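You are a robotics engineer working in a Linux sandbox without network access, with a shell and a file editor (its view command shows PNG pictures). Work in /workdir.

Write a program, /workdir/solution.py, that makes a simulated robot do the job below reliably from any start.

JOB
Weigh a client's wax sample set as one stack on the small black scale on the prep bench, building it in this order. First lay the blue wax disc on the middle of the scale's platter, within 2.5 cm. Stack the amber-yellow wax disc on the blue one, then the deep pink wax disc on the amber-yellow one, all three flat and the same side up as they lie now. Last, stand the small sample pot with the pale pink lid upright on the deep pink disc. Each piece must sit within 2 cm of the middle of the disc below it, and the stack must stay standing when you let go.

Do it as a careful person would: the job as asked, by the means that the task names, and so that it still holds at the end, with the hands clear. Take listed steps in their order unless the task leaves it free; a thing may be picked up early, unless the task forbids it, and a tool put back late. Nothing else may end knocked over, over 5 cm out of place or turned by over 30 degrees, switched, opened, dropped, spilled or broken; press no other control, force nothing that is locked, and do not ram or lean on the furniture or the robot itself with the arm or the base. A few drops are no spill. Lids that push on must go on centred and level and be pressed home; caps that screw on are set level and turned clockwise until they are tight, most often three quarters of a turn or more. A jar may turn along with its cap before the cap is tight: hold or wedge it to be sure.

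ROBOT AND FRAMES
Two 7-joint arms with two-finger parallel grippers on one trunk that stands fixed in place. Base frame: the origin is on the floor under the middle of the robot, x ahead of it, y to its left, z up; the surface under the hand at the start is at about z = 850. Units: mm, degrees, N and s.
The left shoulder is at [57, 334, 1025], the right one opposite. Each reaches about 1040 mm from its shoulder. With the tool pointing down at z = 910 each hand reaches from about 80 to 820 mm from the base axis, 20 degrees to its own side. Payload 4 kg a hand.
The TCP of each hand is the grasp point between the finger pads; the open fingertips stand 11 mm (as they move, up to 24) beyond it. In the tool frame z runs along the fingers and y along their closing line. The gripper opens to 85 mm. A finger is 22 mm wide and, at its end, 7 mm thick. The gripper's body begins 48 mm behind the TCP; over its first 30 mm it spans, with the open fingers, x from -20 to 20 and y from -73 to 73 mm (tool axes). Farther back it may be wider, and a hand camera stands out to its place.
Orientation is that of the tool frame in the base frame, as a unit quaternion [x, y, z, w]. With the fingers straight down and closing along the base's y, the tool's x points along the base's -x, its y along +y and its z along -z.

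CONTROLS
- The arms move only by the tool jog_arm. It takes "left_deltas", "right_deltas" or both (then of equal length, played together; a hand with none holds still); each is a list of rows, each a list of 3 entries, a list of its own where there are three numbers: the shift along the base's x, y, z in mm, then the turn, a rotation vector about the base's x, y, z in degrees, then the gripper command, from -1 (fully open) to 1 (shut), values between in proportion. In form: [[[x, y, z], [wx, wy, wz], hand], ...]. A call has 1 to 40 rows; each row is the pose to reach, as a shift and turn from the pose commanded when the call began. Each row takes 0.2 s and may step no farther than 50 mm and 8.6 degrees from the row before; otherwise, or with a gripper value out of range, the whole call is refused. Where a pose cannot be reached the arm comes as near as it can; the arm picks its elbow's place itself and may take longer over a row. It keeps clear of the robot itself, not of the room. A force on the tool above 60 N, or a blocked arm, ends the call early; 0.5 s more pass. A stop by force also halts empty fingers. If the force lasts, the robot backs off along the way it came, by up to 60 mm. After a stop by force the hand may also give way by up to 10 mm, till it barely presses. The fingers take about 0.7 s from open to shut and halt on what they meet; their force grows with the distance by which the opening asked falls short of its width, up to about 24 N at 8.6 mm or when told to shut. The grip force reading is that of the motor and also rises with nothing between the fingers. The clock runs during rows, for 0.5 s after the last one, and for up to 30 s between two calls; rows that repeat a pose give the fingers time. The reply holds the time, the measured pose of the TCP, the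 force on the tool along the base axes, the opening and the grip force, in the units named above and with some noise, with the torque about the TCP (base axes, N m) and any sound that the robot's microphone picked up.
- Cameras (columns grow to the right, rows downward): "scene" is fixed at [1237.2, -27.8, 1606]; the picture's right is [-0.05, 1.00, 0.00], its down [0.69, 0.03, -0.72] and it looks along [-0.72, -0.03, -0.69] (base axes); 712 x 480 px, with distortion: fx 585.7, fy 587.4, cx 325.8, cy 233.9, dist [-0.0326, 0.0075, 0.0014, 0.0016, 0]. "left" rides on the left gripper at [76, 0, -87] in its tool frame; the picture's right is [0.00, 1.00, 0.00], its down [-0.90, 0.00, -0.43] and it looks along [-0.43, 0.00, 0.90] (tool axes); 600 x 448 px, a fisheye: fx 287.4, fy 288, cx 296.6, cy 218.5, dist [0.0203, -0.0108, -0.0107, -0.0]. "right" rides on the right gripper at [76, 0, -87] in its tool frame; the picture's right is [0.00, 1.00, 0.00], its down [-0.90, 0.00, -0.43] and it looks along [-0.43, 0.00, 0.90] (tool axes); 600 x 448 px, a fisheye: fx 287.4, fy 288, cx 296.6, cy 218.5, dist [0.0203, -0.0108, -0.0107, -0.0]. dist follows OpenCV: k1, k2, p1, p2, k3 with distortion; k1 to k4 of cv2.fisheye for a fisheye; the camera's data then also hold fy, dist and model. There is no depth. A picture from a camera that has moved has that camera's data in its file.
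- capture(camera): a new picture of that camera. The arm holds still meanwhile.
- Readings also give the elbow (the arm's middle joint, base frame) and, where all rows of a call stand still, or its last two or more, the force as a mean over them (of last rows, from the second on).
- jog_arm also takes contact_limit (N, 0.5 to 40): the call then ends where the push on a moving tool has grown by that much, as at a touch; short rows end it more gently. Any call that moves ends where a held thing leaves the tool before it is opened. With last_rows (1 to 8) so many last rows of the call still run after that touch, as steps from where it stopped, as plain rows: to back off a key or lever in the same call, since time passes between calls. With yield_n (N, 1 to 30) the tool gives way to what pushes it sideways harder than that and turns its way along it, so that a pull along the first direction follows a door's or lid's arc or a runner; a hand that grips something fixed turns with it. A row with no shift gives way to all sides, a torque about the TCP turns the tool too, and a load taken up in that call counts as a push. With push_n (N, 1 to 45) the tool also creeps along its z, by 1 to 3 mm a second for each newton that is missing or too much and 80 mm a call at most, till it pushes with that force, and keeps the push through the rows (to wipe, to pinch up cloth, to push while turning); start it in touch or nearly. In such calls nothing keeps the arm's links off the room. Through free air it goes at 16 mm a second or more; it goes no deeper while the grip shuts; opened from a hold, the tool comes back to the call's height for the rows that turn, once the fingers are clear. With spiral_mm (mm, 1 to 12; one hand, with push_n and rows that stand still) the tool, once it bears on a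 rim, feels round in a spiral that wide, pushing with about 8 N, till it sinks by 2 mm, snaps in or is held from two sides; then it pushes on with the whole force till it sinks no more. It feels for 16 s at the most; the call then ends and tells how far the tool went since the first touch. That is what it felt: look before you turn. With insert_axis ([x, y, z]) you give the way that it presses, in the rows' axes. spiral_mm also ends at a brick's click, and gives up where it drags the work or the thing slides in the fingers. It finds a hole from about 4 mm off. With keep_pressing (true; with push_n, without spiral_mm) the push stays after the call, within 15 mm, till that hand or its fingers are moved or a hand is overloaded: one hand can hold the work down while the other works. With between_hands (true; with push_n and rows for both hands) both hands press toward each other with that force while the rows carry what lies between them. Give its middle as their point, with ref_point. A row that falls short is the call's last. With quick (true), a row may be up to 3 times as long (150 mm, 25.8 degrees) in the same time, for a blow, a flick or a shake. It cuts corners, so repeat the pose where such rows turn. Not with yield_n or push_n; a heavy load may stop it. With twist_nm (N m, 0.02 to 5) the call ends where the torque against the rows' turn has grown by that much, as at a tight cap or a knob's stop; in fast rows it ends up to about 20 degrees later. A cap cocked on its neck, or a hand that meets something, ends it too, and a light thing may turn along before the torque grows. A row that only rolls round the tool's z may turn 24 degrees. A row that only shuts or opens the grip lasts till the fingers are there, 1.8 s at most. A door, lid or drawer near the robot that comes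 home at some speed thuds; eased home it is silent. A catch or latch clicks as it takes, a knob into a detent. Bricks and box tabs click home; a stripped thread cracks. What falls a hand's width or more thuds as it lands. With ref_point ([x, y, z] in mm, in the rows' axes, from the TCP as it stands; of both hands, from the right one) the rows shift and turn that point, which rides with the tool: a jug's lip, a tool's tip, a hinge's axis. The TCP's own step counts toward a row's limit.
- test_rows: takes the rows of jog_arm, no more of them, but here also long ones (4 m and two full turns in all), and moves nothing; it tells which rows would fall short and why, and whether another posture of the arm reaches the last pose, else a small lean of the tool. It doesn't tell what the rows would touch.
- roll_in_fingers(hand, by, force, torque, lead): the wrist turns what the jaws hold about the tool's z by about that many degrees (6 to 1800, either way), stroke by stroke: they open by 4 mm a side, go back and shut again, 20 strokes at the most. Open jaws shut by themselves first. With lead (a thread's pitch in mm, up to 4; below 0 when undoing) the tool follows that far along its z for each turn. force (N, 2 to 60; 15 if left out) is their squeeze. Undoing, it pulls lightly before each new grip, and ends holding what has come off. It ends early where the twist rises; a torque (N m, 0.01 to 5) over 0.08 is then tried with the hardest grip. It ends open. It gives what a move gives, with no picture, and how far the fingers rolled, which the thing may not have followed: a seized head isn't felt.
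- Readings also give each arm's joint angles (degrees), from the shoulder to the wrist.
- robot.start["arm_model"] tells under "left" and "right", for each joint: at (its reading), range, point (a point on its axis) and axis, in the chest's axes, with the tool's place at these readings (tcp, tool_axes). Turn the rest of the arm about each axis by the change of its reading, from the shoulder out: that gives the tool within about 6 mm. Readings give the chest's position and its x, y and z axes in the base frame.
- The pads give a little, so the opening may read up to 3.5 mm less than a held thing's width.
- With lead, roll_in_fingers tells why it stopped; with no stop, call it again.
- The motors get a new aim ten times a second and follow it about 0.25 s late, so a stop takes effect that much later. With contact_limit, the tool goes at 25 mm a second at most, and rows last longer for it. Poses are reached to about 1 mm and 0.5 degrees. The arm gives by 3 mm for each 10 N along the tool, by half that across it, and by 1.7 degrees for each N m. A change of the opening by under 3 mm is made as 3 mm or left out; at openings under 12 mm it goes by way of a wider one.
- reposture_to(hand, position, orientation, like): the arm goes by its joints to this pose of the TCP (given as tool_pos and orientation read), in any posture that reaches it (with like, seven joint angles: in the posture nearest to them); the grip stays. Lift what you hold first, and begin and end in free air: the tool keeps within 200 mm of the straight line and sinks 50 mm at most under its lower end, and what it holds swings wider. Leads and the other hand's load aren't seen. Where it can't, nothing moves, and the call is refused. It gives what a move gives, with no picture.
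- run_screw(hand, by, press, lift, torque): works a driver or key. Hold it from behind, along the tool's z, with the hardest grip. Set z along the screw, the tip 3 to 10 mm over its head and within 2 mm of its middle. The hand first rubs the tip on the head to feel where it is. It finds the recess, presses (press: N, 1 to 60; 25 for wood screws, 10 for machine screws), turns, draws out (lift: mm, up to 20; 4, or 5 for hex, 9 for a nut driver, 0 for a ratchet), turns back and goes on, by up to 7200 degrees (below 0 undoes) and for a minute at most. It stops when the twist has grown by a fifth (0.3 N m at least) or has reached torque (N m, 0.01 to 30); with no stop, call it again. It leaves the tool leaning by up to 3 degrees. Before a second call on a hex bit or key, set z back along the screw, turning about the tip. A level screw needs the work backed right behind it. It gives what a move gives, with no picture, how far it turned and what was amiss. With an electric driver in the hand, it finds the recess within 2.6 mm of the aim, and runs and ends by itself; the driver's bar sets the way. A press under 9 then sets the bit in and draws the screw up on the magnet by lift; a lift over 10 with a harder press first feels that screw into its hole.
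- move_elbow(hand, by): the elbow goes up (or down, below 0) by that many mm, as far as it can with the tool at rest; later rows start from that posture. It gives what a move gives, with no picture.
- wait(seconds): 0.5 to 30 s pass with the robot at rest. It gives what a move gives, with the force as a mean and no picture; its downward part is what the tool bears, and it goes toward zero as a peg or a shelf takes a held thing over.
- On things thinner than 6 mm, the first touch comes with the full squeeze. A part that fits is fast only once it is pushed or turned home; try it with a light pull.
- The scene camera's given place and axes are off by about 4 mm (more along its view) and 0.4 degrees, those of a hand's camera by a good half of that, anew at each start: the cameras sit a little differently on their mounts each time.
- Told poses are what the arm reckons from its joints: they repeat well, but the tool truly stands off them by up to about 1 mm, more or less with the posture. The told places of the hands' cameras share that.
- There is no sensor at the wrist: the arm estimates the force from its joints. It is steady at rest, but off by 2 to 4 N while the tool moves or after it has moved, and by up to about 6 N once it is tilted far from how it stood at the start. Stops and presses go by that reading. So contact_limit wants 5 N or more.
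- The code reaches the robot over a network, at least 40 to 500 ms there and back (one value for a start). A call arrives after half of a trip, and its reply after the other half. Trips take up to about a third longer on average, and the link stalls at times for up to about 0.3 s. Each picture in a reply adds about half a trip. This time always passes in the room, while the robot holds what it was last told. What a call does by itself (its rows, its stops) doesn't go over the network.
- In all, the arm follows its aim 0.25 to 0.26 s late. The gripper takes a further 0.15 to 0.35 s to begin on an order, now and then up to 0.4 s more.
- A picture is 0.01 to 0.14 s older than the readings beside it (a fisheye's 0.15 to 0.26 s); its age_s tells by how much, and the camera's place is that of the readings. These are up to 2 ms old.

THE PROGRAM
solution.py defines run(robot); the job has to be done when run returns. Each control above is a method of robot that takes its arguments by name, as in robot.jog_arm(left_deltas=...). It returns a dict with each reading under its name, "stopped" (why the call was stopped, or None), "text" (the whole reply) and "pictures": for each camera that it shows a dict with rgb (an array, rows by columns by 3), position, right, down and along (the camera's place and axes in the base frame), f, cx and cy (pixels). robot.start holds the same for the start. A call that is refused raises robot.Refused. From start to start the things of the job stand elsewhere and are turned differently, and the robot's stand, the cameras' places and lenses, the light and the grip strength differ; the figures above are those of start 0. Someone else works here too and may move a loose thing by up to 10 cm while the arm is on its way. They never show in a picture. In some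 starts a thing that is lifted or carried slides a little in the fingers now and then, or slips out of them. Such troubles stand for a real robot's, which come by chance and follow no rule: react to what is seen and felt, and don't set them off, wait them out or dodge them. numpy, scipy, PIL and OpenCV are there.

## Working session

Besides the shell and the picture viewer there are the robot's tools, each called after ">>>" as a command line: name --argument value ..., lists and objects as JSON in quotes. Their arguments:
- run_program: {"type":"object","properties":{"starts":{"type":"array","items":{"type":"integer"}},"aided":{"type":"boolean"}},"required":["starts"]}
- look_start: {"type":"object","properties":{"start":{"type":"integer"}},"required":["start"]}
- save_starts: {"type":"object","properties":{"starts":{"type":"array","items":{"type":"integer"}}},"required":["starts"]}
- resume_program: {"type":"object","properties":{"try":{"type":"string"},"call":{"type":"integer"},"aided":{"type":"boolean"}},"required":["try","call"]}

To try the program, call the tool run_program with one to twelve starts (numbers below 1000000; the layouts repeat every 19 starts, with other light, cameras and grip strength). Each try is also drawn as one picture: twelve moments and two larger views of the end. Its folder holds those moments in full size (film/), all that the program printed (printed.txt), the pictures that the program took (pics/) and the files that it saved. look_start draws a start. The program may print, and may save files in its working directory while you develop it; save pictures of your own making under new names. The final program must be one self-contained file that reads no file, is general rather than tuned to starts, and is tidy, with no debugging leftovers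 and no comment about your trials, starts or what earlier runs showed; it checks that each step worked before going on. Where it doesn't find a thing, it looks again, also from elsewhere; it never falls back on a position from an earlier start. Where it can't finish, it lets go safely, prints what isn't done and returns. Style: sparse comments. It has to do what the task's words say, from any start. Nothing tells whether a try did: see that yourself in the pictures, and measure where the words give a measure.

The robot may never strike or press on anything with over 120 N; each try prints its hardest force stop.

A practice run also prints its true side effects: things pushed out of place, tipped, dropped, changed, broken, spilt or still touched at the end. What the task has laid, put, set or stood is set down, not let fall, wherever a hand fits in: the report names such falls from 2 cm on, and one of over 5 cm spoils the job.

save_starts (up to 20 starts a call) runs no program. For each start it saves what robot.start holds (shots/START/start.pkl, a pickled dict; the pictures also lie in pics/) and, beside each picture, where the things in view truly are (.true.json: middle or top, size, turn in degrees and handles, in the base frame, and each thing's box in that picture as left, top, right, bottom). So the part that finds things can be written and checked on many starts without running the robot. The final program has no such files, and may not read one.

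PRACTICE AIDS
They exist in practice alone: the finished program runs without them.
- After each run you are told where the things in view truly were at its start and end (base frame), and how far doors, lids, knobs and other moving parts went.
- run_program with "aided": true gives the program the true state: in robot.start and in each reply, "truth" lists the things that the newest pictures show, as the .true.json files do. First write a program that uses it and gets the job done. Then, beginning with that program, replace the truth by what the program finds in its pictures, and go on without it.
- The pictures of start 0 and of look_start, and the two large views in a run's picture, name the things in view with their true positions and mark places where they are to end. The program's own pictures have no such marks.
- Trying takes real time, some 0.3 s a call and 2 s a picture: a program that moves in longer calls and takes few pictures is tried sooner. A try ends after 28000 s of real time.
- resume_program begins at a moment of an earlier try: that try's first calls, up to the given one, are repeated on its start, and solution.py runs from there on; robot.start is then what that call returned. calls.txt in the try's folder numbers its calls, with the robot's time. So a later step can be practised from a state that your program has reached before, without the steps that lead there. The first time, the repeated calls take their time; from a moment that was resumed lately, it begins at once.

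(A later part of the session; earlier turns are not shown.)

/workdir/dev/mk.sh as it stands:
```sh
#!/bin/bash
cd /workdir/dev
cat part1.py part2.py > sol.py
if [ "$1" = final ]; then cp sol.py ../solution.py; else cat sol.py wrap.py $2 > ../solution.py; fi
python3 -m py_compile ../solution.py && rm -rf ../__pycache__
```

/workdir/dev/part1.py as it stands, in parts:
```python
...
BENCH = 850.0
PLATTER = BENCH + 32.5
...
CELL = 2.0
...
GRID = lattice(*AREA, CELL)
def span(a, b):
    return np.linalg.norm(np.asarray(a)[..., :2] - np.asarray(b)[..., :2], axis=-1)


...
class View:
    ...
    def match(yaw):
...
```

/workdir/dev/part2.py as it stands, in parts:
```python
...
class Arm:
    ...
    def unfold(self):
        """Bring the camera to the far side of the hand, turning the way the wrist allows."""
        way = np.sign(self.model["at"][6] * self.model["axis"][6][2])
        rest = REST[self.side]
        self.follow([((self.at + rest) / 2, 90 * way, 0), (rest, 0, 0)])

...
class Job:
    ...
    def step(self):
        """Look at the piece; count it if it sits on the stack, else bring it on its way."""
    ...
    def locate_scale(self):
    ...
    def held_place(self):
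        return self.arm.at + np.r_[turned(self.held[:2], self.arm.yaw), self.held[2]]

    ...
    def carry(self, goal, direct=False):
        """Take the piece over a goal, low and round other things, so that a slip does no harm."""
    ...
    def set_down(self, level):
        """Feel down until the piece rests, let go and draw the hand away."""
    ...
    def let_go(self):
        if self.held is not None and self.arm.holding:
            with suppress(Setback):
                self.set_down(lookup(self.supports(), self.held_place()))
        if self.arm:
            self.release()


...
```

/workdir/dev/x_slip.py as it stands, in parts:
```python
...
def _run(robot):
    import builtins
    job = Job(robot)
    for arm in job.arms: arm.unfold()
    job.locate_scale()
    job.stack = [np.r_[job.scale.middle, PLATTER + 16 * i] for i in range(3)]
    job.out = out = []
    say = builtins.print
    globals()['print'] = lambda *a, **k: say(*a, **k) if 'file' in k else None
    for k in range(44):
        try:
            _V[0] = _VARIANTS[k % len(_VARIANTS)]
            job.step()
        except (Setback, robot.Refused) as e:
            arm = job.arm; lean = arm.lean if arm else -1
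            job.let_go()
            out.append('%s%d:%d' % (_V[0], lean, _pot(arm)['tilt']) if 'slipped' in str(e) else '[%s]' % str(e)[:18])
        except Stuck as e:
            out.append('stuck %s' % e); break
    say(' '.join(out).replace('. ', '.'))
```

```bash
cd /workdir/runs; f=$(grep -l "^270.0 r let_go" 021*/trace.txt); echo $f; grep -B9 -A16 "^270.0 r let_go" $f | sed 's/azul.*rose\[[^]]*\]t0//; s/_new_tip>//' | cut -c1-215; cat 021_start16/calls.txt | sed -n 118,128p
```

```text
021_start105/trace.txt
255.5 r locate_piece>look>hover>travel 1 [593.5, -354.0, 983.0] 84.8 0.0 [0.8, 0.2, 1.0] [-53, 46, -87, 106, -106, -58, 121]  
   PIC 25 right locate_piece>look  samp[659.0, -357.0, 859.0]t0
257.6 r approach 4 [654.3, -356.0, 908.8] 44.9 0.0 [-0.1, -1.3, 2.1] [-44, 55, -76, 101, -95, -55, 117]  
   PIC 26 right   samp[659.0, -357.0, 859.0]t0
260.1 r pick>lower_round 7 [653.0, -356.5, 877.1] 44.9 0.2 [-0.2, -0.7, 2.6] [-43, 57, -72, 104, -90, -52, 113]  
   PIC 27 right pick  samp[659.0, -357.0, 859.0]t0
262.1 r pick>close_on>squeeze>set_jaws 2 [653.1, -356.7, 877.4] 30.4 39.0 [0.0, -0.8, 3.0] [-43, 57, -72, 104, -91, -52, 113]  
266.0 r _shuttle>carry 40 [676.2, -103.6, 906.2] 14.8 0.0 [0.6, 0.4, 1.3] [-16, 60, -75, 89, -96, -57, 126] stopped in row 16 (right hand): the held thing left the tool; the commanded pose is now th 
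267.5 r let_go>release>set_jaws 2 [676.2, -103.6, 906.2] 44.9 0.1 [-0.1, -0.3, 0.8] [-16, 60, -75, 89, -96, -57, 126]  
270.0 r let_go>release>withdraw 11 [676.3, -103.7, 942.3] 44.9 0.1 [0.5, 0.9, 0.6] [-19, 84, -114, 78, -89, -85, 175]  ['right hand out of reach, approached as far as the arm can: row 6 (row 6: joint 7 at its end (1
272.1 r locate_piece>look>hover>travel 6 [621.4, -120.9, 983.0] 84.8 0.1 [2.0, 0.0, 1.4] [-18, 74, -110, 94, -83, -92, 124]  
   PIC 28 right locate_piece>look  samp[613.0, -166.0, 865.0]t179
274.4 r locate_piece>look>hover>travel 3 [552.7, -184.9, 986.1] 84.8 0.0 [0.8, -0.6, 1.6] [-28, 72, -116, 110, -87, -96, 112]  
   PIC 29 right locate_piece>look  samp[613.0, -166.0, 865.0]t179
277.1 r approach 4 [610.7, -166.7, 913.0] 44.9 0.1 [0.2, -1.0, 2.5] [-24, 80, -107, 105, -77, -91, 117]  
   PIC 30 right   samp[613.0, -166.0, 865.0]t179
279.4 r tip_pot>approach>hover>travel 6 [555.8, -153.7, 985.1] 84.8 0.1 [1.5, -0.8, 0.1] [-14, 63, -96, 75, -113, -102, 102]  
280.9 r tip_pot>approach 4 [615.0, -167.4, 910.9] 44.9 0.1 [-0.1, 0.0, 0.8] [-13, 70, -90, 69, -107, -97, 110]  
283.0 r tip_pot>lower_round 7 [615.2, -167.6, 879.5] 44.9 0.0 [0.4, -0.4, 1.6] [-13, 73, -90, 72, -104, -95, 108]  
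284.6 r tip_pot>close_on>squeeze>set_jaws 2 [615.2, -167.6, 879.6] 30.8 39.0 [0.5, -0.4, 1.7] [-13, 73, -90, 72, -104, -95, 108]  
287.0 r tip_pot>carry 8 [694.2, -88.5, 903.1] 30.8 39.3 [0.8, 0.9, 0.3] [5, 74, -88, 37, -101, -100, 158]  
290.2 r tip_pot 11 [676.1, -94.8, 897.0] 30.8 38.8 [-2.2, 0.1, 2.9] [-24, 87, -75, 121, -7, -74, 79]  
295.3 r tip_pot>set_down 32 [676.5, -94.8, 880.0] 30.8 39.0 [-2.3, 0.0, 4.4] [-23, 88, -73, 121, -6, -73, 78] stopped in row 22 (right hand): the force on the tool changed by as much as was asked; the 
296.9 r tip_pot>set_down 15 [676.1, -94.8, 879.6] 30.8 39.2 [-1.7, 1.0, 5.9] [-23, 88, -73, 121, -6, -73, 78] stopped in row 5 (right hand): the force on the tool changed by as much as was asked; the  
297.9 r tip_pot>set_down 1 [676.2, -95.4, 880.6] 30.8 38.9 [-2.1, -0.3, 4.6] [-23, 88, -73, 121, -5, -74, 78]  
299.4 r tip_pot>set_down>release>set_jaws 2 [676.1, -95.4, 880.9] 45.2 0.1 [-1.3, -0.2, 4.8] [-23, 88, -73, 121, -5, -74, 78]  
118 328.8 s capture
119 330.4 s jog_arm
120 330.9 s capture
121 333.3 s jog_arm
122 333.7 s capture
123 336.2 s jog_arm
124 336.7 s capture
125 338.9 s jog_arm
126 343.8 s jog_arm
127 351.1 s jog_arm
128 352.4 s jog_arm
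```

```bash
cd /workdir/dev; cat > x_slip2.py <<'EOF'

def _shuttle(job):
    room = ndimage.distance_transform_edt(job.bare & (job.heights <= BENCH)) * CELL
    d = span(GRID, job.right.shoulder)
    ok = (room > 46) & (d < 790) & (d > 500) & (GRID[..., 0] < 720)
    spots = GRID[ok]; job.carry(spots[span(spots, job.held_place()).argmax()])
    job.set_down(BENCH); job.out.append('.')
Job.put_on_stack = _shuttle
def _run(robot):
    job = Job(robot)
    for arm in job.arms: arm.unfold()
    job.locate_scale()
    x = int([t for t in robot.start['truth'] if 'azul' in t['name']][0]['centre'][0])
    n = {610: 0, 613: 1, 521: 2}.get(x, 1)
    key = ('azul', 'honey', 'rose')[n]
    job.stack = [np.r_[job.scale.middle, PLATTER + 16 * i] for i in range(n)]
    job.out = out = [key]
    for k in range(50):
        try:
            job.step()
        except (Setback, robot.Refused) as e:
            arm = job.arm
            job.let_go()
            out.append('%d' % [t for t in arm.reading['truth'] if key in t['name']][0]['tilt'] if 'slipped' in str(e) else '[%s]' % str(e)[:18])
        except Stuck as e:
            out.append('stuck %s' % e); break
    print(' '.join(out).replace('. ', '.'))
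EOF
./mk.sh dev x_slip2.py
```

```text
(no output)
```

>>> run_program --starts '[103,105,16,11]' --aided true

```text
start 103: the program ran to its end; ended at 1134 s after 631 calls; force stops 0; side effects: none; picture: runs/022_start103/film.png
truly, at the start (base frame, mm): azulene wax tablet middle [610.0, 310.0, 858.0], turned 18.0 degrees; bench scale pan top [810.0, -170.0, 883.0], turned -90.0 degrees; honey wax tablet middle [589.0, 384.0, 858.0], turned 37.0 degrees; rose wax tablet middle [496.0, 179.0, 858.0], turned -113.0 degrees; sample pot of cream middle [502.0, 106.0, 859.0], turned -10.0 degrees; bench cloth middle [537.0, -98.0, 853.0], its own corners [[647.0, -191.0, 853.0], [632.0, 6.0, 854.0], [434.0, -8.0, 853.0], [449.0, -205.0, 853.0]], 100% lying open; open tub of contact gel middle [760.0, 340.0, 875.0], turned -90.0 degrees; gel spatula middle [740.0, 130.0, 855.0], turned 94.0 degrees; prep bench second-row stack top drawer middle [617.0, 422.0, 698.0], slid to -0.0 (shut 0.0, open 343.0)
truly, at the end (base frame, mm): azulene wax tablet middle [659.0, -242.0, 858.0], turned -67.0 degrees; bench scale pan top [810.0, -170.0, 883.0], turned -90.0 degrees; honey wax tablet middle [589.0, 384.0, 858.0], turned 37.0 degrees; rose wax tablet middle [496.0, 179.0, 858.0], turned -113.0 degrees; sample pot of cream middle [502.0, 106.0, 859.0], turned -10.0 degrees; bench scale tare button middle [724.0, -216.0, 875.0], slid to -0.0 (shut 0.0, open 3.0); bench cloth middle [537.0, -98.0, 853.0], its own corners [[647.0, -191.0, 853.0], [632.0, 6.0, 854.0], [434.0, -8.0, 853.0], [449.0, -205.0, 853.0]], 100% lying open; bench scale middle [793.0, -170.0, 861.0], turned -90.0 degrees; bench scale platter middle [812.0,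 -170.0, 881.0], slid to 0.4 (shut 0.0, open 6.0); compress cloth middle [739.0, -446.0, 818.0], its own corners [[682.0, -576.0, 815.0], [686.0, -575.0, 821.0], [690.0, -317.0, 821.0], [685.0, -317.0, 815.0]], 51% lying open; prep bench end stack top drawer middle [617.0, -39.0, 698.0], slid to 0.0 (shut 0.0, open 343.0); compress cloth middle [889.0, -447.0, 818.0], its own corners [[843.0, -582.0, 815.0], [847.0, -581.0, 821.0], [835.0, -327.0, 821.0], [830.0, -327.0, 815.0]], 51% lying open; gel spatula middle [740.0, 130.0, 855.0], turned 94.0 degrees; vial of black lash tint middle [950.0, -40.0, 883.0], turned -110.0 degrees
truly, parts that move: prep bench second-row stack top drawer slides from 0 (shut) to 343 (open) mm: -0 at the start, -0 to -0 on the way, -0 at the end; bench scale platter slides from 0 (shut) to 6 (open) mm: 0.4 at the start, 0.4 to 0.4 on the way, 0.4 at the end; bench scale tare button slides from 0 (shut) to 3 (open) mm: -0 at the start, -0 to -0 on the way, -0 at the end; cordless firming wand power switch turns from -7 (shut) to 7 (open) degrees: -7 at the start, -7 to -7 on the way, -7 at the end; label printer print button slides from 0 (shut) to 3 (open) mm: -0 at the start, -0 to -0 on the way, -0 at the end; prep bench end stack top drawer slides from 0 (shut) to 343 (open) mm: 0 at the start, 0 to 0 on the way, 0 at the end; prep bench second-row stack second drawer slides from 0 (shut) to 343 (open) mm: 0 at the start, 0 to 0 on the way, 0 at the end; prep bench end stack second drawer slides from 0 (shut) to 343 (open) mm: 0 at the start, 0 to 0 on the way, 0 at the end
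azul ..0 .....0 ..0 0 0 .0 .0 ...0 ....0 0 ....0 0 0 .0 0 ...0 0 0 0 0 .0 ..

start 105: the program ran to its end; ended at 1296 s after 626 calls; force stops 0; side effects: none; picture: runs/022_start105/film.png
truly, at the start (base frame, mm): azulene wax tablet middle [613.0, 37.0, 858.0], turned -12.0 degrees; bench scale pan top [810.0, -270.0, 883.0], turned -90.0 degrees; honey wax tablet middle [633.0, 212.0, 858.0], turned -15.0 degrees; rose wax tablet middle [602.0, 354.0, 858.0], turned 167.0 degrees; sample pot of cream middle [453.0, 88.0, 859.0], turned 16.0 degrees; open tub of contact gel middle [760.0, 240.0, 875.0], turned -90.0 degrees; bench cloth middle [537.0, -198.0, 853.0], its own corners [[647.0, -291.0, 853.0], [632.0, -94.0, 854.0], [434.0, -108.0, 853.0], [449.0, -305.0, 853.0]], 100% lying open; prep bench second-row stack top drawer middle [617.0, 322.0, 698.0], slid to -0.0 (shut 0.0, open 343.0); gel spatula middle [740.0, 30.0, 855.0], turned 94.0 degrees; practice belly pad middle [810.0, 460.0, 880.0], turned -90.0 degrees; clay brush middle [815.0, 20.0, 856.0], turned 87.0 degrees
truly, at the end (base frame, mm): azulene wax tablet middle [613.0, 37.0, 858.0], turned -12.0 degrees; bench scale pan top [810.0, -270.0, 883.0], turned -90.0 degrees; honey wax tablet middle [646.0, 63.0, 858.0], turned -91.0 degrees; rose wax tablet middle [602.0, 354.0, 858.0], turned 167.0 degrees; sample pot of cream middle [453.0, 88.0, 859.0], turned 16.0 degrees; gel spatula middle [740.0, 30.0, 855.0], turned 94.0 degrees; clay brush middle [815.0, 20.0, 856.0], turned 87.0 degrees; bench cloth middle [537.0, -198.0, 853.0], its own corners [[647.0, -291.0, 853.0], [632.0, -94.0, 854.0], [434.0, -108.0, 853.0], [449.0, -305.0, 853.0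]], 100% lying open; open tub of contact gel middle [760.0, 240.0, 875.0], turned -90.0 degrees; cordless firming wand power switch middle [910.0, 8.0, 882.0], turned to -7.0 degrees (shut -7.0, open 7.0); cordless firming wand middle [910.0, 21.0, 866.0], turned -90.0 degrees; prep bench end stack top drawer middle [617.0, -139.0, 698.0], slid to 0.0 (shut 0.0, open 343.0); bench scale middle [793.0, -270.0, 861.0], turned -90.0 degrees; bench scale platter middle [812.0, -270.0, 881.0], slid to 0.4 (shut 0.0, open 6.0); bench scale tare button middle [724.0, -316.0, 875.0], slid to -0.0 (shut 0.0, open 3.0); open tub of clay mask middle [910.0, 230.0, 875.0], turned -90.0 degrees
truly, parts that move: prep bench second-row stack top drawer slides from 0 (shut) to 343 (open) mm: -0 at the start, -0 to -0 on the way, -0 at the end; bench scale tare button slides from 0 (shut) to 3 (open) mm: -0 at the start, -0 to -0 on the way, -0 at the end; bench scale platter slides from 0 (shut) to 6 (open) mm: 0.4 at the start, 0.4 to 0.4 on the way, 0.4 at the end; prep bench end stack top drawer slides from 0 (shut) to 343 (open) mm: 0 at the start, 0 to 0 on the way, 0 at the end; cordless firming wand power switch turns from -7 (shut) to 7 (open) degrees: -7 at the start, -7 to -7 on the way, -7 at the end; label printer print button slides from 0 (shut) to 3 (open) mm: -0 at the start, -0 to -0 on the way, -0 at the end; prep bench second-row stack second drawer slides from 0 (shut) to 343 (open) mm: 0 at the start, 0 to 0 on the way, 0 at the end; prep bench end stack second drawer slides from 0 (shut) to 343 (open) mm: 0 at the start, 0 to 0 on the way, 0 at the end
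honey ....0 0 0 .0 0 ...0 0 ...0 0 .0 .0 .0 0 .0 ....0 ...0 .....0 ..0 .0 0

start 16: the program ran to its end; ended at 1409 s after 659 calls; force stops 0; side effects: rose wax tablet broken; picture: runs/022_start16/film.png
truly, at the start (base frame, mm): azulene wax tablet middle [521.0, 143.0, 858.0], turned 134.0 degrees; bench scale pan top [810.0, -170.0, 883.0], turned -90.0 degrees; honey wax tablet middle [658.0, 227.0, 858.0], turned 122.0 degrees; rose wax tablet middle [608.0, 410.0, 858.0], turned -124.0 degrees; sample pot of cream middle [853.0, -36.0, 859.0], turned 171.0 degrees; bench cloth middle [537.0, -98.0, 853.0], its own corners [[647.0, -191.0, 853.0], [632.0, 6.0, 854.0], [434.0, -8.0, 853.0], [449.0, -205.0, 853.0]], 100% lying open; bench scale tare button middle [724.0, -216.0, 875.0], slid to -0.0 (shut 0.0, open 3.0); bench scale middle [793.0, -170.0, 861.0], turned -90.0 degrees; bench scale platter middle [812.0, -170.0, 881.0], slid to 0.4 (shut 0.0, open 6.0); prep bench end stack top drawer middle [617.0, -39.0, 698.0], slid to 0.0 (shut 0.0, open 343.0); gel spatula middle [740.0, 130.0, 855.0], turned 94.0 degrees
truly, at the end (base frame, mm): azulene wax tablet middle [521.0, 143.0, 858.0], turned 134.0 degrees; bench scale pan top [810.0, -170.0, 883.0], turned -90.0 degrees; honey wax tablet middle [658.0, 227.0, 858.0], turned 122.0 degrees; rose wax tablet middle [623.0, 60.0, 858.0], turned -12.0 degrees; sample pot of cream middle [853.0, -36.0, 859.0], turned 171.0 degrees; bench cloth middle [537.0, -98.0, 853.0], its own corners [[647.0, -191.0, 853.0], [632.0, 6.0, 854.0], [434.0, -9.0, 853.0], [449.0, -205.0, 853.0]], 100% lying open; gel spatula middle [740.0, 130.0, 855.0], turned 94.0 degrees;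 clay brush middle [815.0, 120.0, 856.0], turned 87.0 degrees; prep bench end stack top drawer middle [617.0, -39.0, 698.0], slid to 0.0 (shut 0.0, open 343.0); bench scale tare button middle [724.0, -216.0, 875.0], slid to -0.0 (shut 0.0, open 3.0); bench scale middle [793.0, -170.0, 861.0], turned -90.0 degrees; bench scale platter middle [812.0, -170.0, 881.0], slid to 0.4 (shut 0.0, open 6.0); open tub of contact gel middle [760.0, 340.0, 875.0], turned -90.0 degrees; cordless firming wand power switch middle [910.0, 108.0, 882.0], turned to -7.0 degrees (shut -7.0, open 7.0); cordless firming wand middle [910.0, 121.0, 866.0], turned -90.0 degrees; vial of black lash tint middle [950.0, -40.0, 883.0], turned -110.0 degrees
truly, parts that move: bench scale tare button slides from 0 (shut) to 3 (open) mm: -0 at the start, -0 to -0 on the way, -0 at the end; bench scale platter slides from 0 (shut) to 6 (open) mm: 0.4 at the start, 0.4 to 0.4 on the way, 0.4 at the end; prep bench end stack top drawer slides from 0 (shut) to 343 (open) mm: 0 at the start, 0 to 0 on the way, 0 at the end; cordless firming wand power switch turns from -7 (shut) to 7 (open) degrees: -7 at the start, -7 to -7 on the way, -7 at the end; prep bench second-row stack top drawer slides from 0 (shut) to 343 (open) mm: -0 at the start, -0 to -0 on the way, -0 at the end; prep bench second-row stack second drawer slides from 0 (shut) to 343 (open) mm: 0 at the start, 0 to 0 on the way, 0 at the end; mask mixer start button slides from 0 (shut) to 3 (open) mm: -0 at the start, -0 to -0 on the way, -0 at the end; prep bench end stack second drawer slides from 0 (shut) to 343 (open) mm: 0 at the start, 0 to 0 on the way, 0 at the end
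rose 27 .0 8 0 [it has moved] 0 .0 ..0 ...0 .0 ..[the fingers did no] ...[the hand could not] .0 0 .0 0 0 .0 .0 ..0 0 0 ...0 ....0

start 11: the program ran to its end; ended at 1155 s after 622 calls; force stops 0; side effects: none; picture: runs/022_start11/film.png
truly, at the start (base frame, mm): azulene wax tablet middle [547.0, 235.0, 858.0], turned 27.0 degrees; bench scale pan top [810.0, -220.0, 883.0], turned -90.0 degrees; honey wax tablet middle [674.0, -23.0, 858.0], turned 92.0 degrees; rose wax tablet middle [514.0, 139.0, 858.0], turned -124.0 degrees; sample pot of cream middle [641.0, 208.0, 859.0], turned 152.0 degrees; bench cloth middle [537.0, -148.0, 853.0], its own corners [[647.0, -241.0, 853.0], [632.0, -44.0, 854.0], [434.0, -58.0, 853.0], [449.0, -255.0, 853.0]], 100% lying open; bench scale tare button middle [724.0, -266.0, 875.0], slid to -0.0 (shut 0.0, open 3.0); gel spatula middle [740.0, 80.0, 855.0], turned 94.0 degrees; open tub of contact gel middle [760.0, 290.0, 875.0], turned -90.0 degrees
truly, at the end (base frame, mm): azulene wax tablet middle [546.0, 239.0, 858.0], turned 24.0 degrees; bench scale pan top [810.0, -220.0, 883.0], turned -90.0 degrees; honey wax tablet middle [631.0, 109.0, 858.0], turned -124.0 degrees; rose wax tablet middle [514.0, 139.0, 858.0], turned -124.0 degrees; sample pot of cream middle [641.0, 208.0, 859.0], turned 152.0 degrees; gel spatula middle [740.0, 80.0, 855.0], turned 94.0 degrees; bench cloth middle [538.0, -149.0, 853.0], its own corners [[646.0, -244.0, 853.0], [634.0, -48.0, 854.0], [436.0, -58.0, 853.0], [448.0, -255.0, 853.0]], 100% lying open; clay brush middle [815.0, 70.0, 856.0], turned 87.0 degrees; open tub of contact gel middle [760.0, 290.0, 875.0], turned -90.0 degrees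; cordless firming wand power switch middle [910.0, 58.0, 882.0], turned to -7.0 degrees (shut -7.0, open 7.0); prep bench end stack top drawer middle [617.0, -89.0, 698.0], slid to 0.0 (shut 0.0, open 343.0); cordless firming wand middle [910.0, 71.0, 866.0], turned -90.0 degrees; bench scale middle [793.0, -220.0, 861.0], turned -90.0 degrees; bench scale tare button middle [724.0, -266.0, 875.0], slid to -0.0 (shut 0.0, open 3.0); bench scale platter middle [812.0, -220.0, 881.0], slid to 0.4 (shut 0.0, open 6.0); vial of black lash tint middle [950.0, -90.0, 883.0], turned -110.0 degrees
truly, parts that move: bench scale tare button slides from 0 (shut) to 3 (open) mm: -0 at the start, -0 to -0 on the way, -0 at the end; bench scale platter slides from 0 (shut) to 6 (open) mm: 0.4 at the start, 0.4 to 0.4 on the way, 0.4 at the end; cordless firming wand power switch turns from -7 (shut) to 7 (open) degrees: -7 at the start, -7 to -7 on the way, -7 at the end; label printer print button slides from 0 (shut) to 3 (open) mm: -0 at the start, -0 to -0 on the way, -0 at the end; prep bench end stack top drawer slides from 0 (shut) to 343 (open) mm: 0 at the start, 0 to 0 on the way, 0 at the end; prep bench second-row stack top drawer slides from 0 (shut) to 343 (open) mm: -0 at the start, -0 to -0 on the way, -0 at the end; prep bench second-row stack second drawer slides from 0 (shut) to 343 (open) mm: 0 at the start, 0 to 0 on the way, 0 at the end; prep bench end stack second drawer slides from 0 (shut) to 343 (open) mm: 0 at the start, 0 to 0 on the way, 0 at the end
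honey ...0 [it is not between ] ....0 0 .8 ..24 ....0 .0 0 0 0 .0 .....0 0 .0 .4 .....0 0 .9 .0
```

```bash
cd /workdir/runs/022_start16; python3 - <<'EOF'
import re
L=[l for l in open('trace.txt') if 'PIC' not in l and 'REFUSED' not in l]
out=[]
for l in L:
    m=re.match(r'(\S+) (\w) (\S+) \S+ \[[^\]]*\] (\S+) (\S+)',l)
    if not m: continue
    t,s,w,o,g=m.groups()
    if 'squeeze' in w: out.append(('\n' if 0 else '')+f"{float(t):.0f}{'*' if 'close_on' not in w else ''}:{o}/{g}")
print(' '.join(out))
EOF
grep -n "short\|blocked\|REFUSED" trace.txt | cut -c1-330; cat printed.txt | tail -5
```

```text
38:39.7/17.5 44*:30.7/0.0 61:40.3/21.7 90:38.7/14.3 94*:32.0/0.1 111:38.7/15.8 115*:32.0/0.1 135:40.0/21.7 144*:31.7/0.0 173:37.1/4.5 175:36.8/21.9 180*:28.8/0.2 198:37.6/10.8 205*:35.5/21.9 229:37.6/10.2 238*:30.4/0.1 255:37.6/5.7 284:37.6/10.9 316:37.6/11.1 320*:30.4/0.0 339:37.1/5.6 340:37.1/22.0 372:37.6/4.4 403:37.1/4.7 405:37.1/21.2 438:36.8/1.9 440:36.5/21.1 447*:28.5/0.1 464:37.1/2.2 466:36.8/21.0 496:36.5/0.1 497:36.0/19.7 505*:28.0/0.1 522:36.8/3.5 523:36.5/21.2 531*:32.8/18.6 555:37.1/4.6 556:37.1/22.1 589:46.1/0.1 605:38.1/10.3 635:38.1/10.7 669:39.7/17.4 700:38.7/14.6 706*:37.1/22.6 730:39.2/16.0 757:39.2/14.6 766*:31.7/0.1 782:39.7/18.9 787*:30.1/0.1 804:38.4/14.7 819*:34.7/20.0 835:37.6/10.7 839*:31.7/0.1 857:37.6/8.5 862*:30.7/0.1 881:38.1/10.5 884*:30.7/0.1 903:38.1/10.4 936:38.4/10.1 939*:30.7/0.0 956:38.1/11.0 986:37.6/10.3 995*:30.4/0.0 1013:38.4/10.5 1043:38.4/10.4 1052*:36.5/22.0 1078:37.6/10.7 1086*:30.4/0.0 1103:37.6/6.0 1107*:30.4/0.1 1126:38.1/9.7 1132*:30.7/0.1 1151:37.6/5.9 1179:37.6/3.4 1211:36.8/2.6 1213:36.5/20.8 1244:36.5/0.0 1245:36.0/19.6 1252*:27.5/0.2 1269:36.5/38.0 1270:36.5/13.8 1299:36.8/0.4 1300:36.5/20.4 1331:36.5/0.1 1332:35.5/17.1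 1365:36.8/29.0 1367:36.8/21.0 1397:36.5/0.2 1398:36.0/18.6 1405*:28.8/0.1
rose 27 .0 8 0 [it has moved] 0 .0 ..0 ...0 .0 ..[the fingers did no] ...[the hand could not] .0 0 .0 0 0 .0 .0 ..0 0 0 ...0 ....0
```

```bash
cd /workdir/runs/022_start16; python3 - <<'EOF'
import re
for l in open('trace.txt'):
    if 'PIC' in l:
        if l.split()[3]=='pick': print('     ',re.search(r'rose\S+ \S+ \S+',l).group())
        continue
    m=re.match(r'(\S+) (\w) (\S+) \S+ (\[[^\]]*\]) (\S+) (\S+)',l)
    if not m: continue
    t,s,w,p,o,g=m.groups()
    if float(t)>290: break
    if 'squeeze' in w or w.endswith('carry') or w.endswith('set_down'): print(t,w[-26:],p,o,g,'LEFT' if 'left the' in l else '')
EOF
grep -n " 14[04]\.\| 18[0-2]\.\| 11[5-7]\.\| 21[0-9]\." calls.txt
```

```text
      rose[608.0, 410.0, 858.0]t0
38.0 >close_on>squeeze>set_jaws [604.4, 401.6, 875.6] 39.7 17.5 
42.0 _shuttle>carry [627.8, 159.7, 903.0] 34.7 0.1 LEFT
43.8 y>confirm>squeeze>set_jaws [627.8, 159.7, 902.9] 30.7 0.0 
      rose[634.0, 208.0, 866.0]t27
61.0 >close_on>squeeze>set_jaws [632.1, 204.2, 876.1] 40.3 21.7 
67.8 _shuttle>carry [554.1, -255.1, 904.5] 40.3 22.6 
74.8 _shuttle>set_down [554.2, -255.1, 875.9] 40.3 21.6 
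75.9 _shuttle>set_down [554.1, -255.0, 876.9] 40.3 21.4 
      rose[563.0, -255.0, 858.0]t0
90.5 >close_on>squeeze>set_jaws [558.0, -256.4, 876.7] 38.7 14.3 
92.1 _shuttle>carry [573.5, -232.5, 905.2] 36.0 0.0 LEFT
93.6 y>confirm>squeeze>set_jaws [573.3, -232.3, 905.1] 32.0 0.1 
      rose[564.0, -254.0, 858.0]t0
110.7 >close_on>squeeze>set_jaws [560.0, -256.4, 877.1] 38.7 15.8 
113.1 _shuttle>carry [612.6, -171.9, 905.4] 36.0 0.1 LEFT
114.6 y>confirm>squeeze>set_jaws [612.8, -171.7, 905.6] 32.0 0.1 
      rose[588.0, -212.0, 861.0]t8
134.7 >close_on>squeeze>set_jaws [590.0, -216.9, 877.3] 40.0 21.7 
142.2 _shuttle>carry [503.0, 306.3, 904.6] 35.5 0.0 LEFT
143.7 y>confirm>squeeze>set_jaws [503.0, 306.3, 904.9] 31.7 0.0 
      rose[495.0, 225.0, 858.0]t0
173.2 >close_on>squeeze>set_jaws [493.2, 220.8, 877.4] 37.1 4.5 LEFT
174.9 >close_on>squeeze>set_jaws [493.1, 220.7, 877.3] 36.8 21.9 
178.0 _shuttle>carry [600.4, 95.7, 905.4] 32.8 0.0 LEFT
179.7 y>confirm>squeeze>set_jaws [600.3, 95.9, 905.6] 28.8 0.2 
      rose[578.0, 126.0, 858.0]t0
197.9 >close_on>squeeze>set_jaws [574.8, 123.3, 876.0] 37.6 10.8 
203.5 _shuttle>carry [648.4, -252.1, 903.2] 36.0 4.7 
205.2 y>confirm>squeeze>set_jaws [648.4, -252.6, 904.2] 35.5 21.9 
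211.7 _shuttle>set_down [648.2, -252.4, 879.1] 35.5 21.6 
213.6 _shuttle>set_down [648.2, -252.5, 879.1] 35.5 21.6 
214.8 _shuttle>set_down [648.4, -252.6, 880.6] 35.5 21.6 
      rose[655.0, -252.0, 858.0]t0
229.2 >close_on>squeeze>set_jaws [650.9, -253.0, 876.4] 37.6 10.2 
236.4 _shuttle>carry [510.7, 290.2, 904.6] 34.4 0.1 LEFT
238.1 y>confirm>squeeze>set_jaws [510.8, 289.9, 904.3] 30.4 0.1 
      rose[543.0, 234.0, 858.0]t0
255.0 >close_on>squeeze>set_jaws [541.5, 230.7, 877.3] 37.6 5.7 
261.9 _shuttle>carry [648.9, -252.2, 905.2] 37.6 5.7 
269.1 _shuttle>set_down [649.2, -252.5, 877.3] 37.6 5.1 
270.1 _shuttle>set_down [648.8, -252.7, 878.0] 37.6 5.3 
      rose[653.0, -252.0, 858.0]t0
283.8 >close_on>squeeze>set_jaws [648.9, -254.0, 876.6] 37.6 10.9 
56:56 116.3 s jog_arm
92:92 181.4 s jog_arm
106:106 211.7 s jog_arm
107:107 213.6 s jog_arm
108:108 214.8 s jog_arm
109:109 216.4 s jog_arm
110:110 218.8 s jog_arm
```

```bash
cd /workdir; printf 'def run(robot):\n    pass\n' > solution.py
```

```text
(no output)
```

>>> resume_program --try "022_start16" --call 80

```text
start 16: the program ran to its end; ended at 162 s after 0 calls; force stops 0; side effects: none; picture: runs/023_start16/film.png
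truly, at the start (base frame, mm): azulene wax tablet middle [521.0, 143.0, 858.0], turned 134.0 degrees; bench scale pan top [810.0, -170.0, 883.0], turned -90.0 degrees; honey wax tablet middle [658.0, 227.0, 858.0], turned 122.0 degrees; rose wax tablet middle [608.0, 410.0, 858.0], turned -124.0 degrees; sample pot of cream middle [853.0, -36.0, 859.0], turned 171.0 degrees; bench cloth middle [537.0, -98.0, 853.0], its own corners [[647.0, -191.0, 853.0], [632.0, 6.0, 854.0], [434.0, -8.0, 853.0], [449.0, -205.0, 853.0]], 100% lying open; bench scale tare button middle [724.0, -216.0, 875.0], slid to -0.0 (shut 0.0, open 3.0); bench scale middle [793.0, -170.0, 861.0], turned -90.0 degrees; bench scale platter middle [812.0, -170.0, 881.0], slid to 0.4 (shut 0.0, open 6.0); prep bench end stack top drawer middle [617.0, -39.0, 698.0], slid to 0.0 (shut 0.0, open 343.0); gel spatula middle [740.0, 130.0, 855.0], turned 94.0 degrees
truly, at the end (base frame, mm): azulene wax tablet middle [521.0, 143.0, 858.0], turned 134.0 degrees; bench scale pan top [810.0, -170.0, 883.0], turned -90.0 degrees; honey wax tablet middle [658.0, 227.0, 858.0], turned 122.0 degrees; rose wax tablet middle [495.0, 225.0, 858.0], turned 148.0 degrees; sample pot of cream middle [853.0, -36.0, 859.0], turned 171.0 degrees; gel spatula middle [740.0, 130.0, 855.0], turned 94.0 degrees; open tub of contact gel middle [760.0, 340.0, 875.0], turned -90.0 degrees; bench cloth middle [537.0, -98.0, 853.0], its own corners [[647.0, -191.0, 853.0], [632.0, 6.0, 854.0], [434.0, -9.0, 853.0], [449.0, -205.0, 853.0]], 100% lying open; clay brush middle [815.0, 120.0, 856.0], turned 87.0 degrees; prep bench second-row stack top drawer middle [617.0, 422.0, 698.0], slid to -0.0 (shut 0.0, open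 343.0); prep bench end stack top drawer middle [617.0, -39.0, 698.0], slid to 0.0 (shut 0.0, open 343.0); open tub of clay mask middle [910.0, 330.0, 875.0], turned -90.0 degrees; cordless firming wand power switch middle [910.0, 108.0, 882.0], turned to -7.0 degrees (shut -7.0, open 7.0)
truly, parts that move: bench scale tare button slides from 0 (shut) to 3 (open) mm: -0 at the start, -0 to -0 on the way, -0 at the end; bench scale platter slides from 0 (shut) to 6 (open) mm: 0.4 at the start, 0.4 to 0.4 on the way, 0.4 at the end; prep bench end stack top drawer slides from 0 (shut) to 343 (open) mm: 0 at the start, 0 to 0 on the way, 0 at the end; cordless firming wand power switch turns from -7 (shut) to 7 (open) degrees: -7 at the start, -7 to -7 on the way, -7 at the end; prep bench second-row stack top drawer slides from 0 (shut) to 343 (open) mm: -0 at the start, -0 to -0 on the way, -0 at the end; prep bench second-row stack second drawer slides from 0 (shut) to 343 (open) mm: 0 at the start, 0 to 0 on the way, 0 at the end; mask mixer start button slides from 0 (shut) to 3 (open) mm: -0 at the start, -0 to -0 on the way, -0 at the end; prep bench end stack second drawer slides from 0 (shut) to 343 (open) mm: 0 at the start, 0 to 0 on the way, 0 at the end
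```

>>> resume_program --try "022_start16" --call 140

```text
start 16: the program ran to its end; ended at 284 s after 0 calls; force stops 0; side effects: bench cloth is still touched; picture: runs/024_start16/film.png
truly, at the start (base frame, mm): azulene wax tablet middle [521.0, 143.0, 858.0], turned 134.0 degrees; bench scale pan top [810.0, -170.0, 883.0], turned -90.0 degrees; honey wax tablet middle [658.0, 227.0, 858.0], turned 122.0 degrees; rose wax tablet middle [608.0, 410.0, 858.0], turned -124.0 degrees; sample pot of cream middle [853.0, -36.0, 859.0], turned 171.0 degrees; bench cloth middle [537.0, -98.0, 853.0], its own corners [[647.0, -191.0, 853.0], [632.0, 6.0, 854.0], [434.0, -8.0, 853.0], [449.0, -205.0, 853.0]], 100% lying open; bench scale tare button middle [724.0, -216.0, 875.0], slid to -0.0 (shut 0.0, open 3.0); bench scale middle [793.0, -170.0, 861.0], turned -90.0 degrees; bench scale platter middle [812.0, -170.0, 881.0], slid to 0.4 (shut 0.0, open 6.0); prep bench end stack top drawer middle [617.0, -39.0, 698.0], slid to 0.0 (shut 0.0, open 343.0); gel spatula middle [740.0, 130.0, 855.0], turned 94.0 degrees
truly, at the end (base frame, mm): azulene wax tablet middle [521.0, 143.0, 858.0], turned 134.0 degrees; bench scale pan top [810.0, -170.0, 883.0], turned -90.0 degrees; honey wax tablet middle [658.0, 227.0, 858.0], turned 122.0 degrees; rose wax tablet middle [496.0, 225.0, 858.0], turned 146.0 degrees; sample pot of cream middle [853.0, -36.0, 859.0], turned 171.0 degrees; bench cloth middle [541.0, -107.0, 853.0], its own corners [[647.0, -203.0, 853.0], [638.0, -6.0, 854.0], [441.0, -15.0, 853.0], [451.0, -211.0, 853.0]], 100% lying open; bench scale tare button middle [724.0, -216.0, 875.0], slid to -0.0 (shut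 0.0, open 3.0); prep bench end stack top drawer middle [617.0, -39.0, 698.0], slid to 0.0 (shut 0.0, open 343.0); bench scale middle [793.0, -170.0, 861.0], turned -90.0 degrees; bench scale platter middle [812.0, -170.0, 881.0], slid to 0.4 (shut 0.0, open 6.0); gel spatula middle [740.0, 130.0, 855.0], turned 94.0 degrees; clay brush middle [815.0, 120.0, 856.0], turned 87.0 degrees; prep bench end stack second drawer middle [617.0, -39.0, 521.0], slid to 0.0 (shut 0.0, open 343.0); compress cloth middle [739.0, -446.0, 818.0], its own corners [[682.0, -576.0, 815.0], [686.0, -575.0, 821.0], [690.0, -317.0, 821.0], [685.0, -317.0, 815.0]], 51% lying open; vial of black lash tint middle [950.0, -40.0, 883.0], turned -110.0 degrees; cordless firming wand power switch middle [910.0, 108.0, 882.0], turned to -7.0 degrees (shut -7.0, open 7.0)
truly, parts that move: bench scale tare button slides from 0 (shut) to 3 (open) mm: -0 at the start, -0 to -0 on the way, -0 at the end; bench scale platter slides from 0 (shut) to 6 (open) mm: 0.4 at the start, 0.4 to 0.4 on the way, 0.4 at the end; prep bench end stack top drawer slides from 0 (shut) to 343 (open) mm: 0 at the start, 0 to 0 on the way, 0 at the end; prep bench second-row stack top drawer slides from 0 (shut) to 343 (open) mm: -0 at the start, -0 to -0 on the way, -0 at the end; cordless firming wand power switch turns from -7 (shut) to 7 (open) degrees: -7 at the start, -7 to -7 on the way, -7 at the end; prep bench second-row stack second drawer slides from 0 (shut) to 343 (open) mm: 0 at the start, 0 to 0 on the way, 0 at the end; prep bench end stack second drawer slides from 0 (shut) to 343 (open) mm: 0 at the start, 0 to 0 on the way, 0 at the end
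```

```bash
cd /workdir; dev/mk.sh dev; python3 - <<'EOF'
import re,glob
for f in sorted(glob.glob('runs/018*/trace.txt')):
    out=[]; full=0; cur=None
    for l in open(f):
        if 'PIC' in l:
            last=l; continue
        m=re.match(r'(\S+) (\w) (\S+) \S+ (\[[^\]]*\]) (\S+) (\S+)',l)
        if not m: continue
        t,s,w,p,o,g=m.groups(); p=eval(p)
        if w.startswith('pick>squeeze'):
            r=re.search(r'rose(\[[^\]]*\])',last); r=eval(r.group(1)) if r else [0,0]
            cur='rose' if abs(r[0]-p[0])+abs(r[1]-p[1])<22 else None
            if cur: out.append(f'| {o}/{g}')
            else: full=max(full,float(g))
        elif cur and ('squeeze' in w or w.endswith('set_down')) and float(g)>1 and (not out or not out[-1].split()[-1].startswith(o)): out.append(f'{o}/{g}')
    print(f[9:17],'full',full,' '.join(out))
EOF
```

```text
start100 full 30.0 | 39.6/17.1
start101 full 29.0 | 39.4/16.8 38.2/15.0
start102 full 25.1 | 40.0/21.7
start103 full 28.2 | 39.5/16.5 | 39.2/16.0
start104 full 21.8 | 38.9/20.9 33.9/20.5 | 39.7/21.4
start105 full 38.8 | 40.0/15.6 | 39.6/14.4 38.1/8.7
start106 full 32.4 | 39.2/15.4
start107 full 34.1 | 40.4/19.0 | 40.0/19.5 36.4/18.6 | 40.0/19.9
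start108 full 29.2 | 40.3/16.9
start109 full 39.1 | 39.2/18.3
start110 full 41.5 | 39.2/11.7
start111 full 21.0 | 39.6/20.3
```

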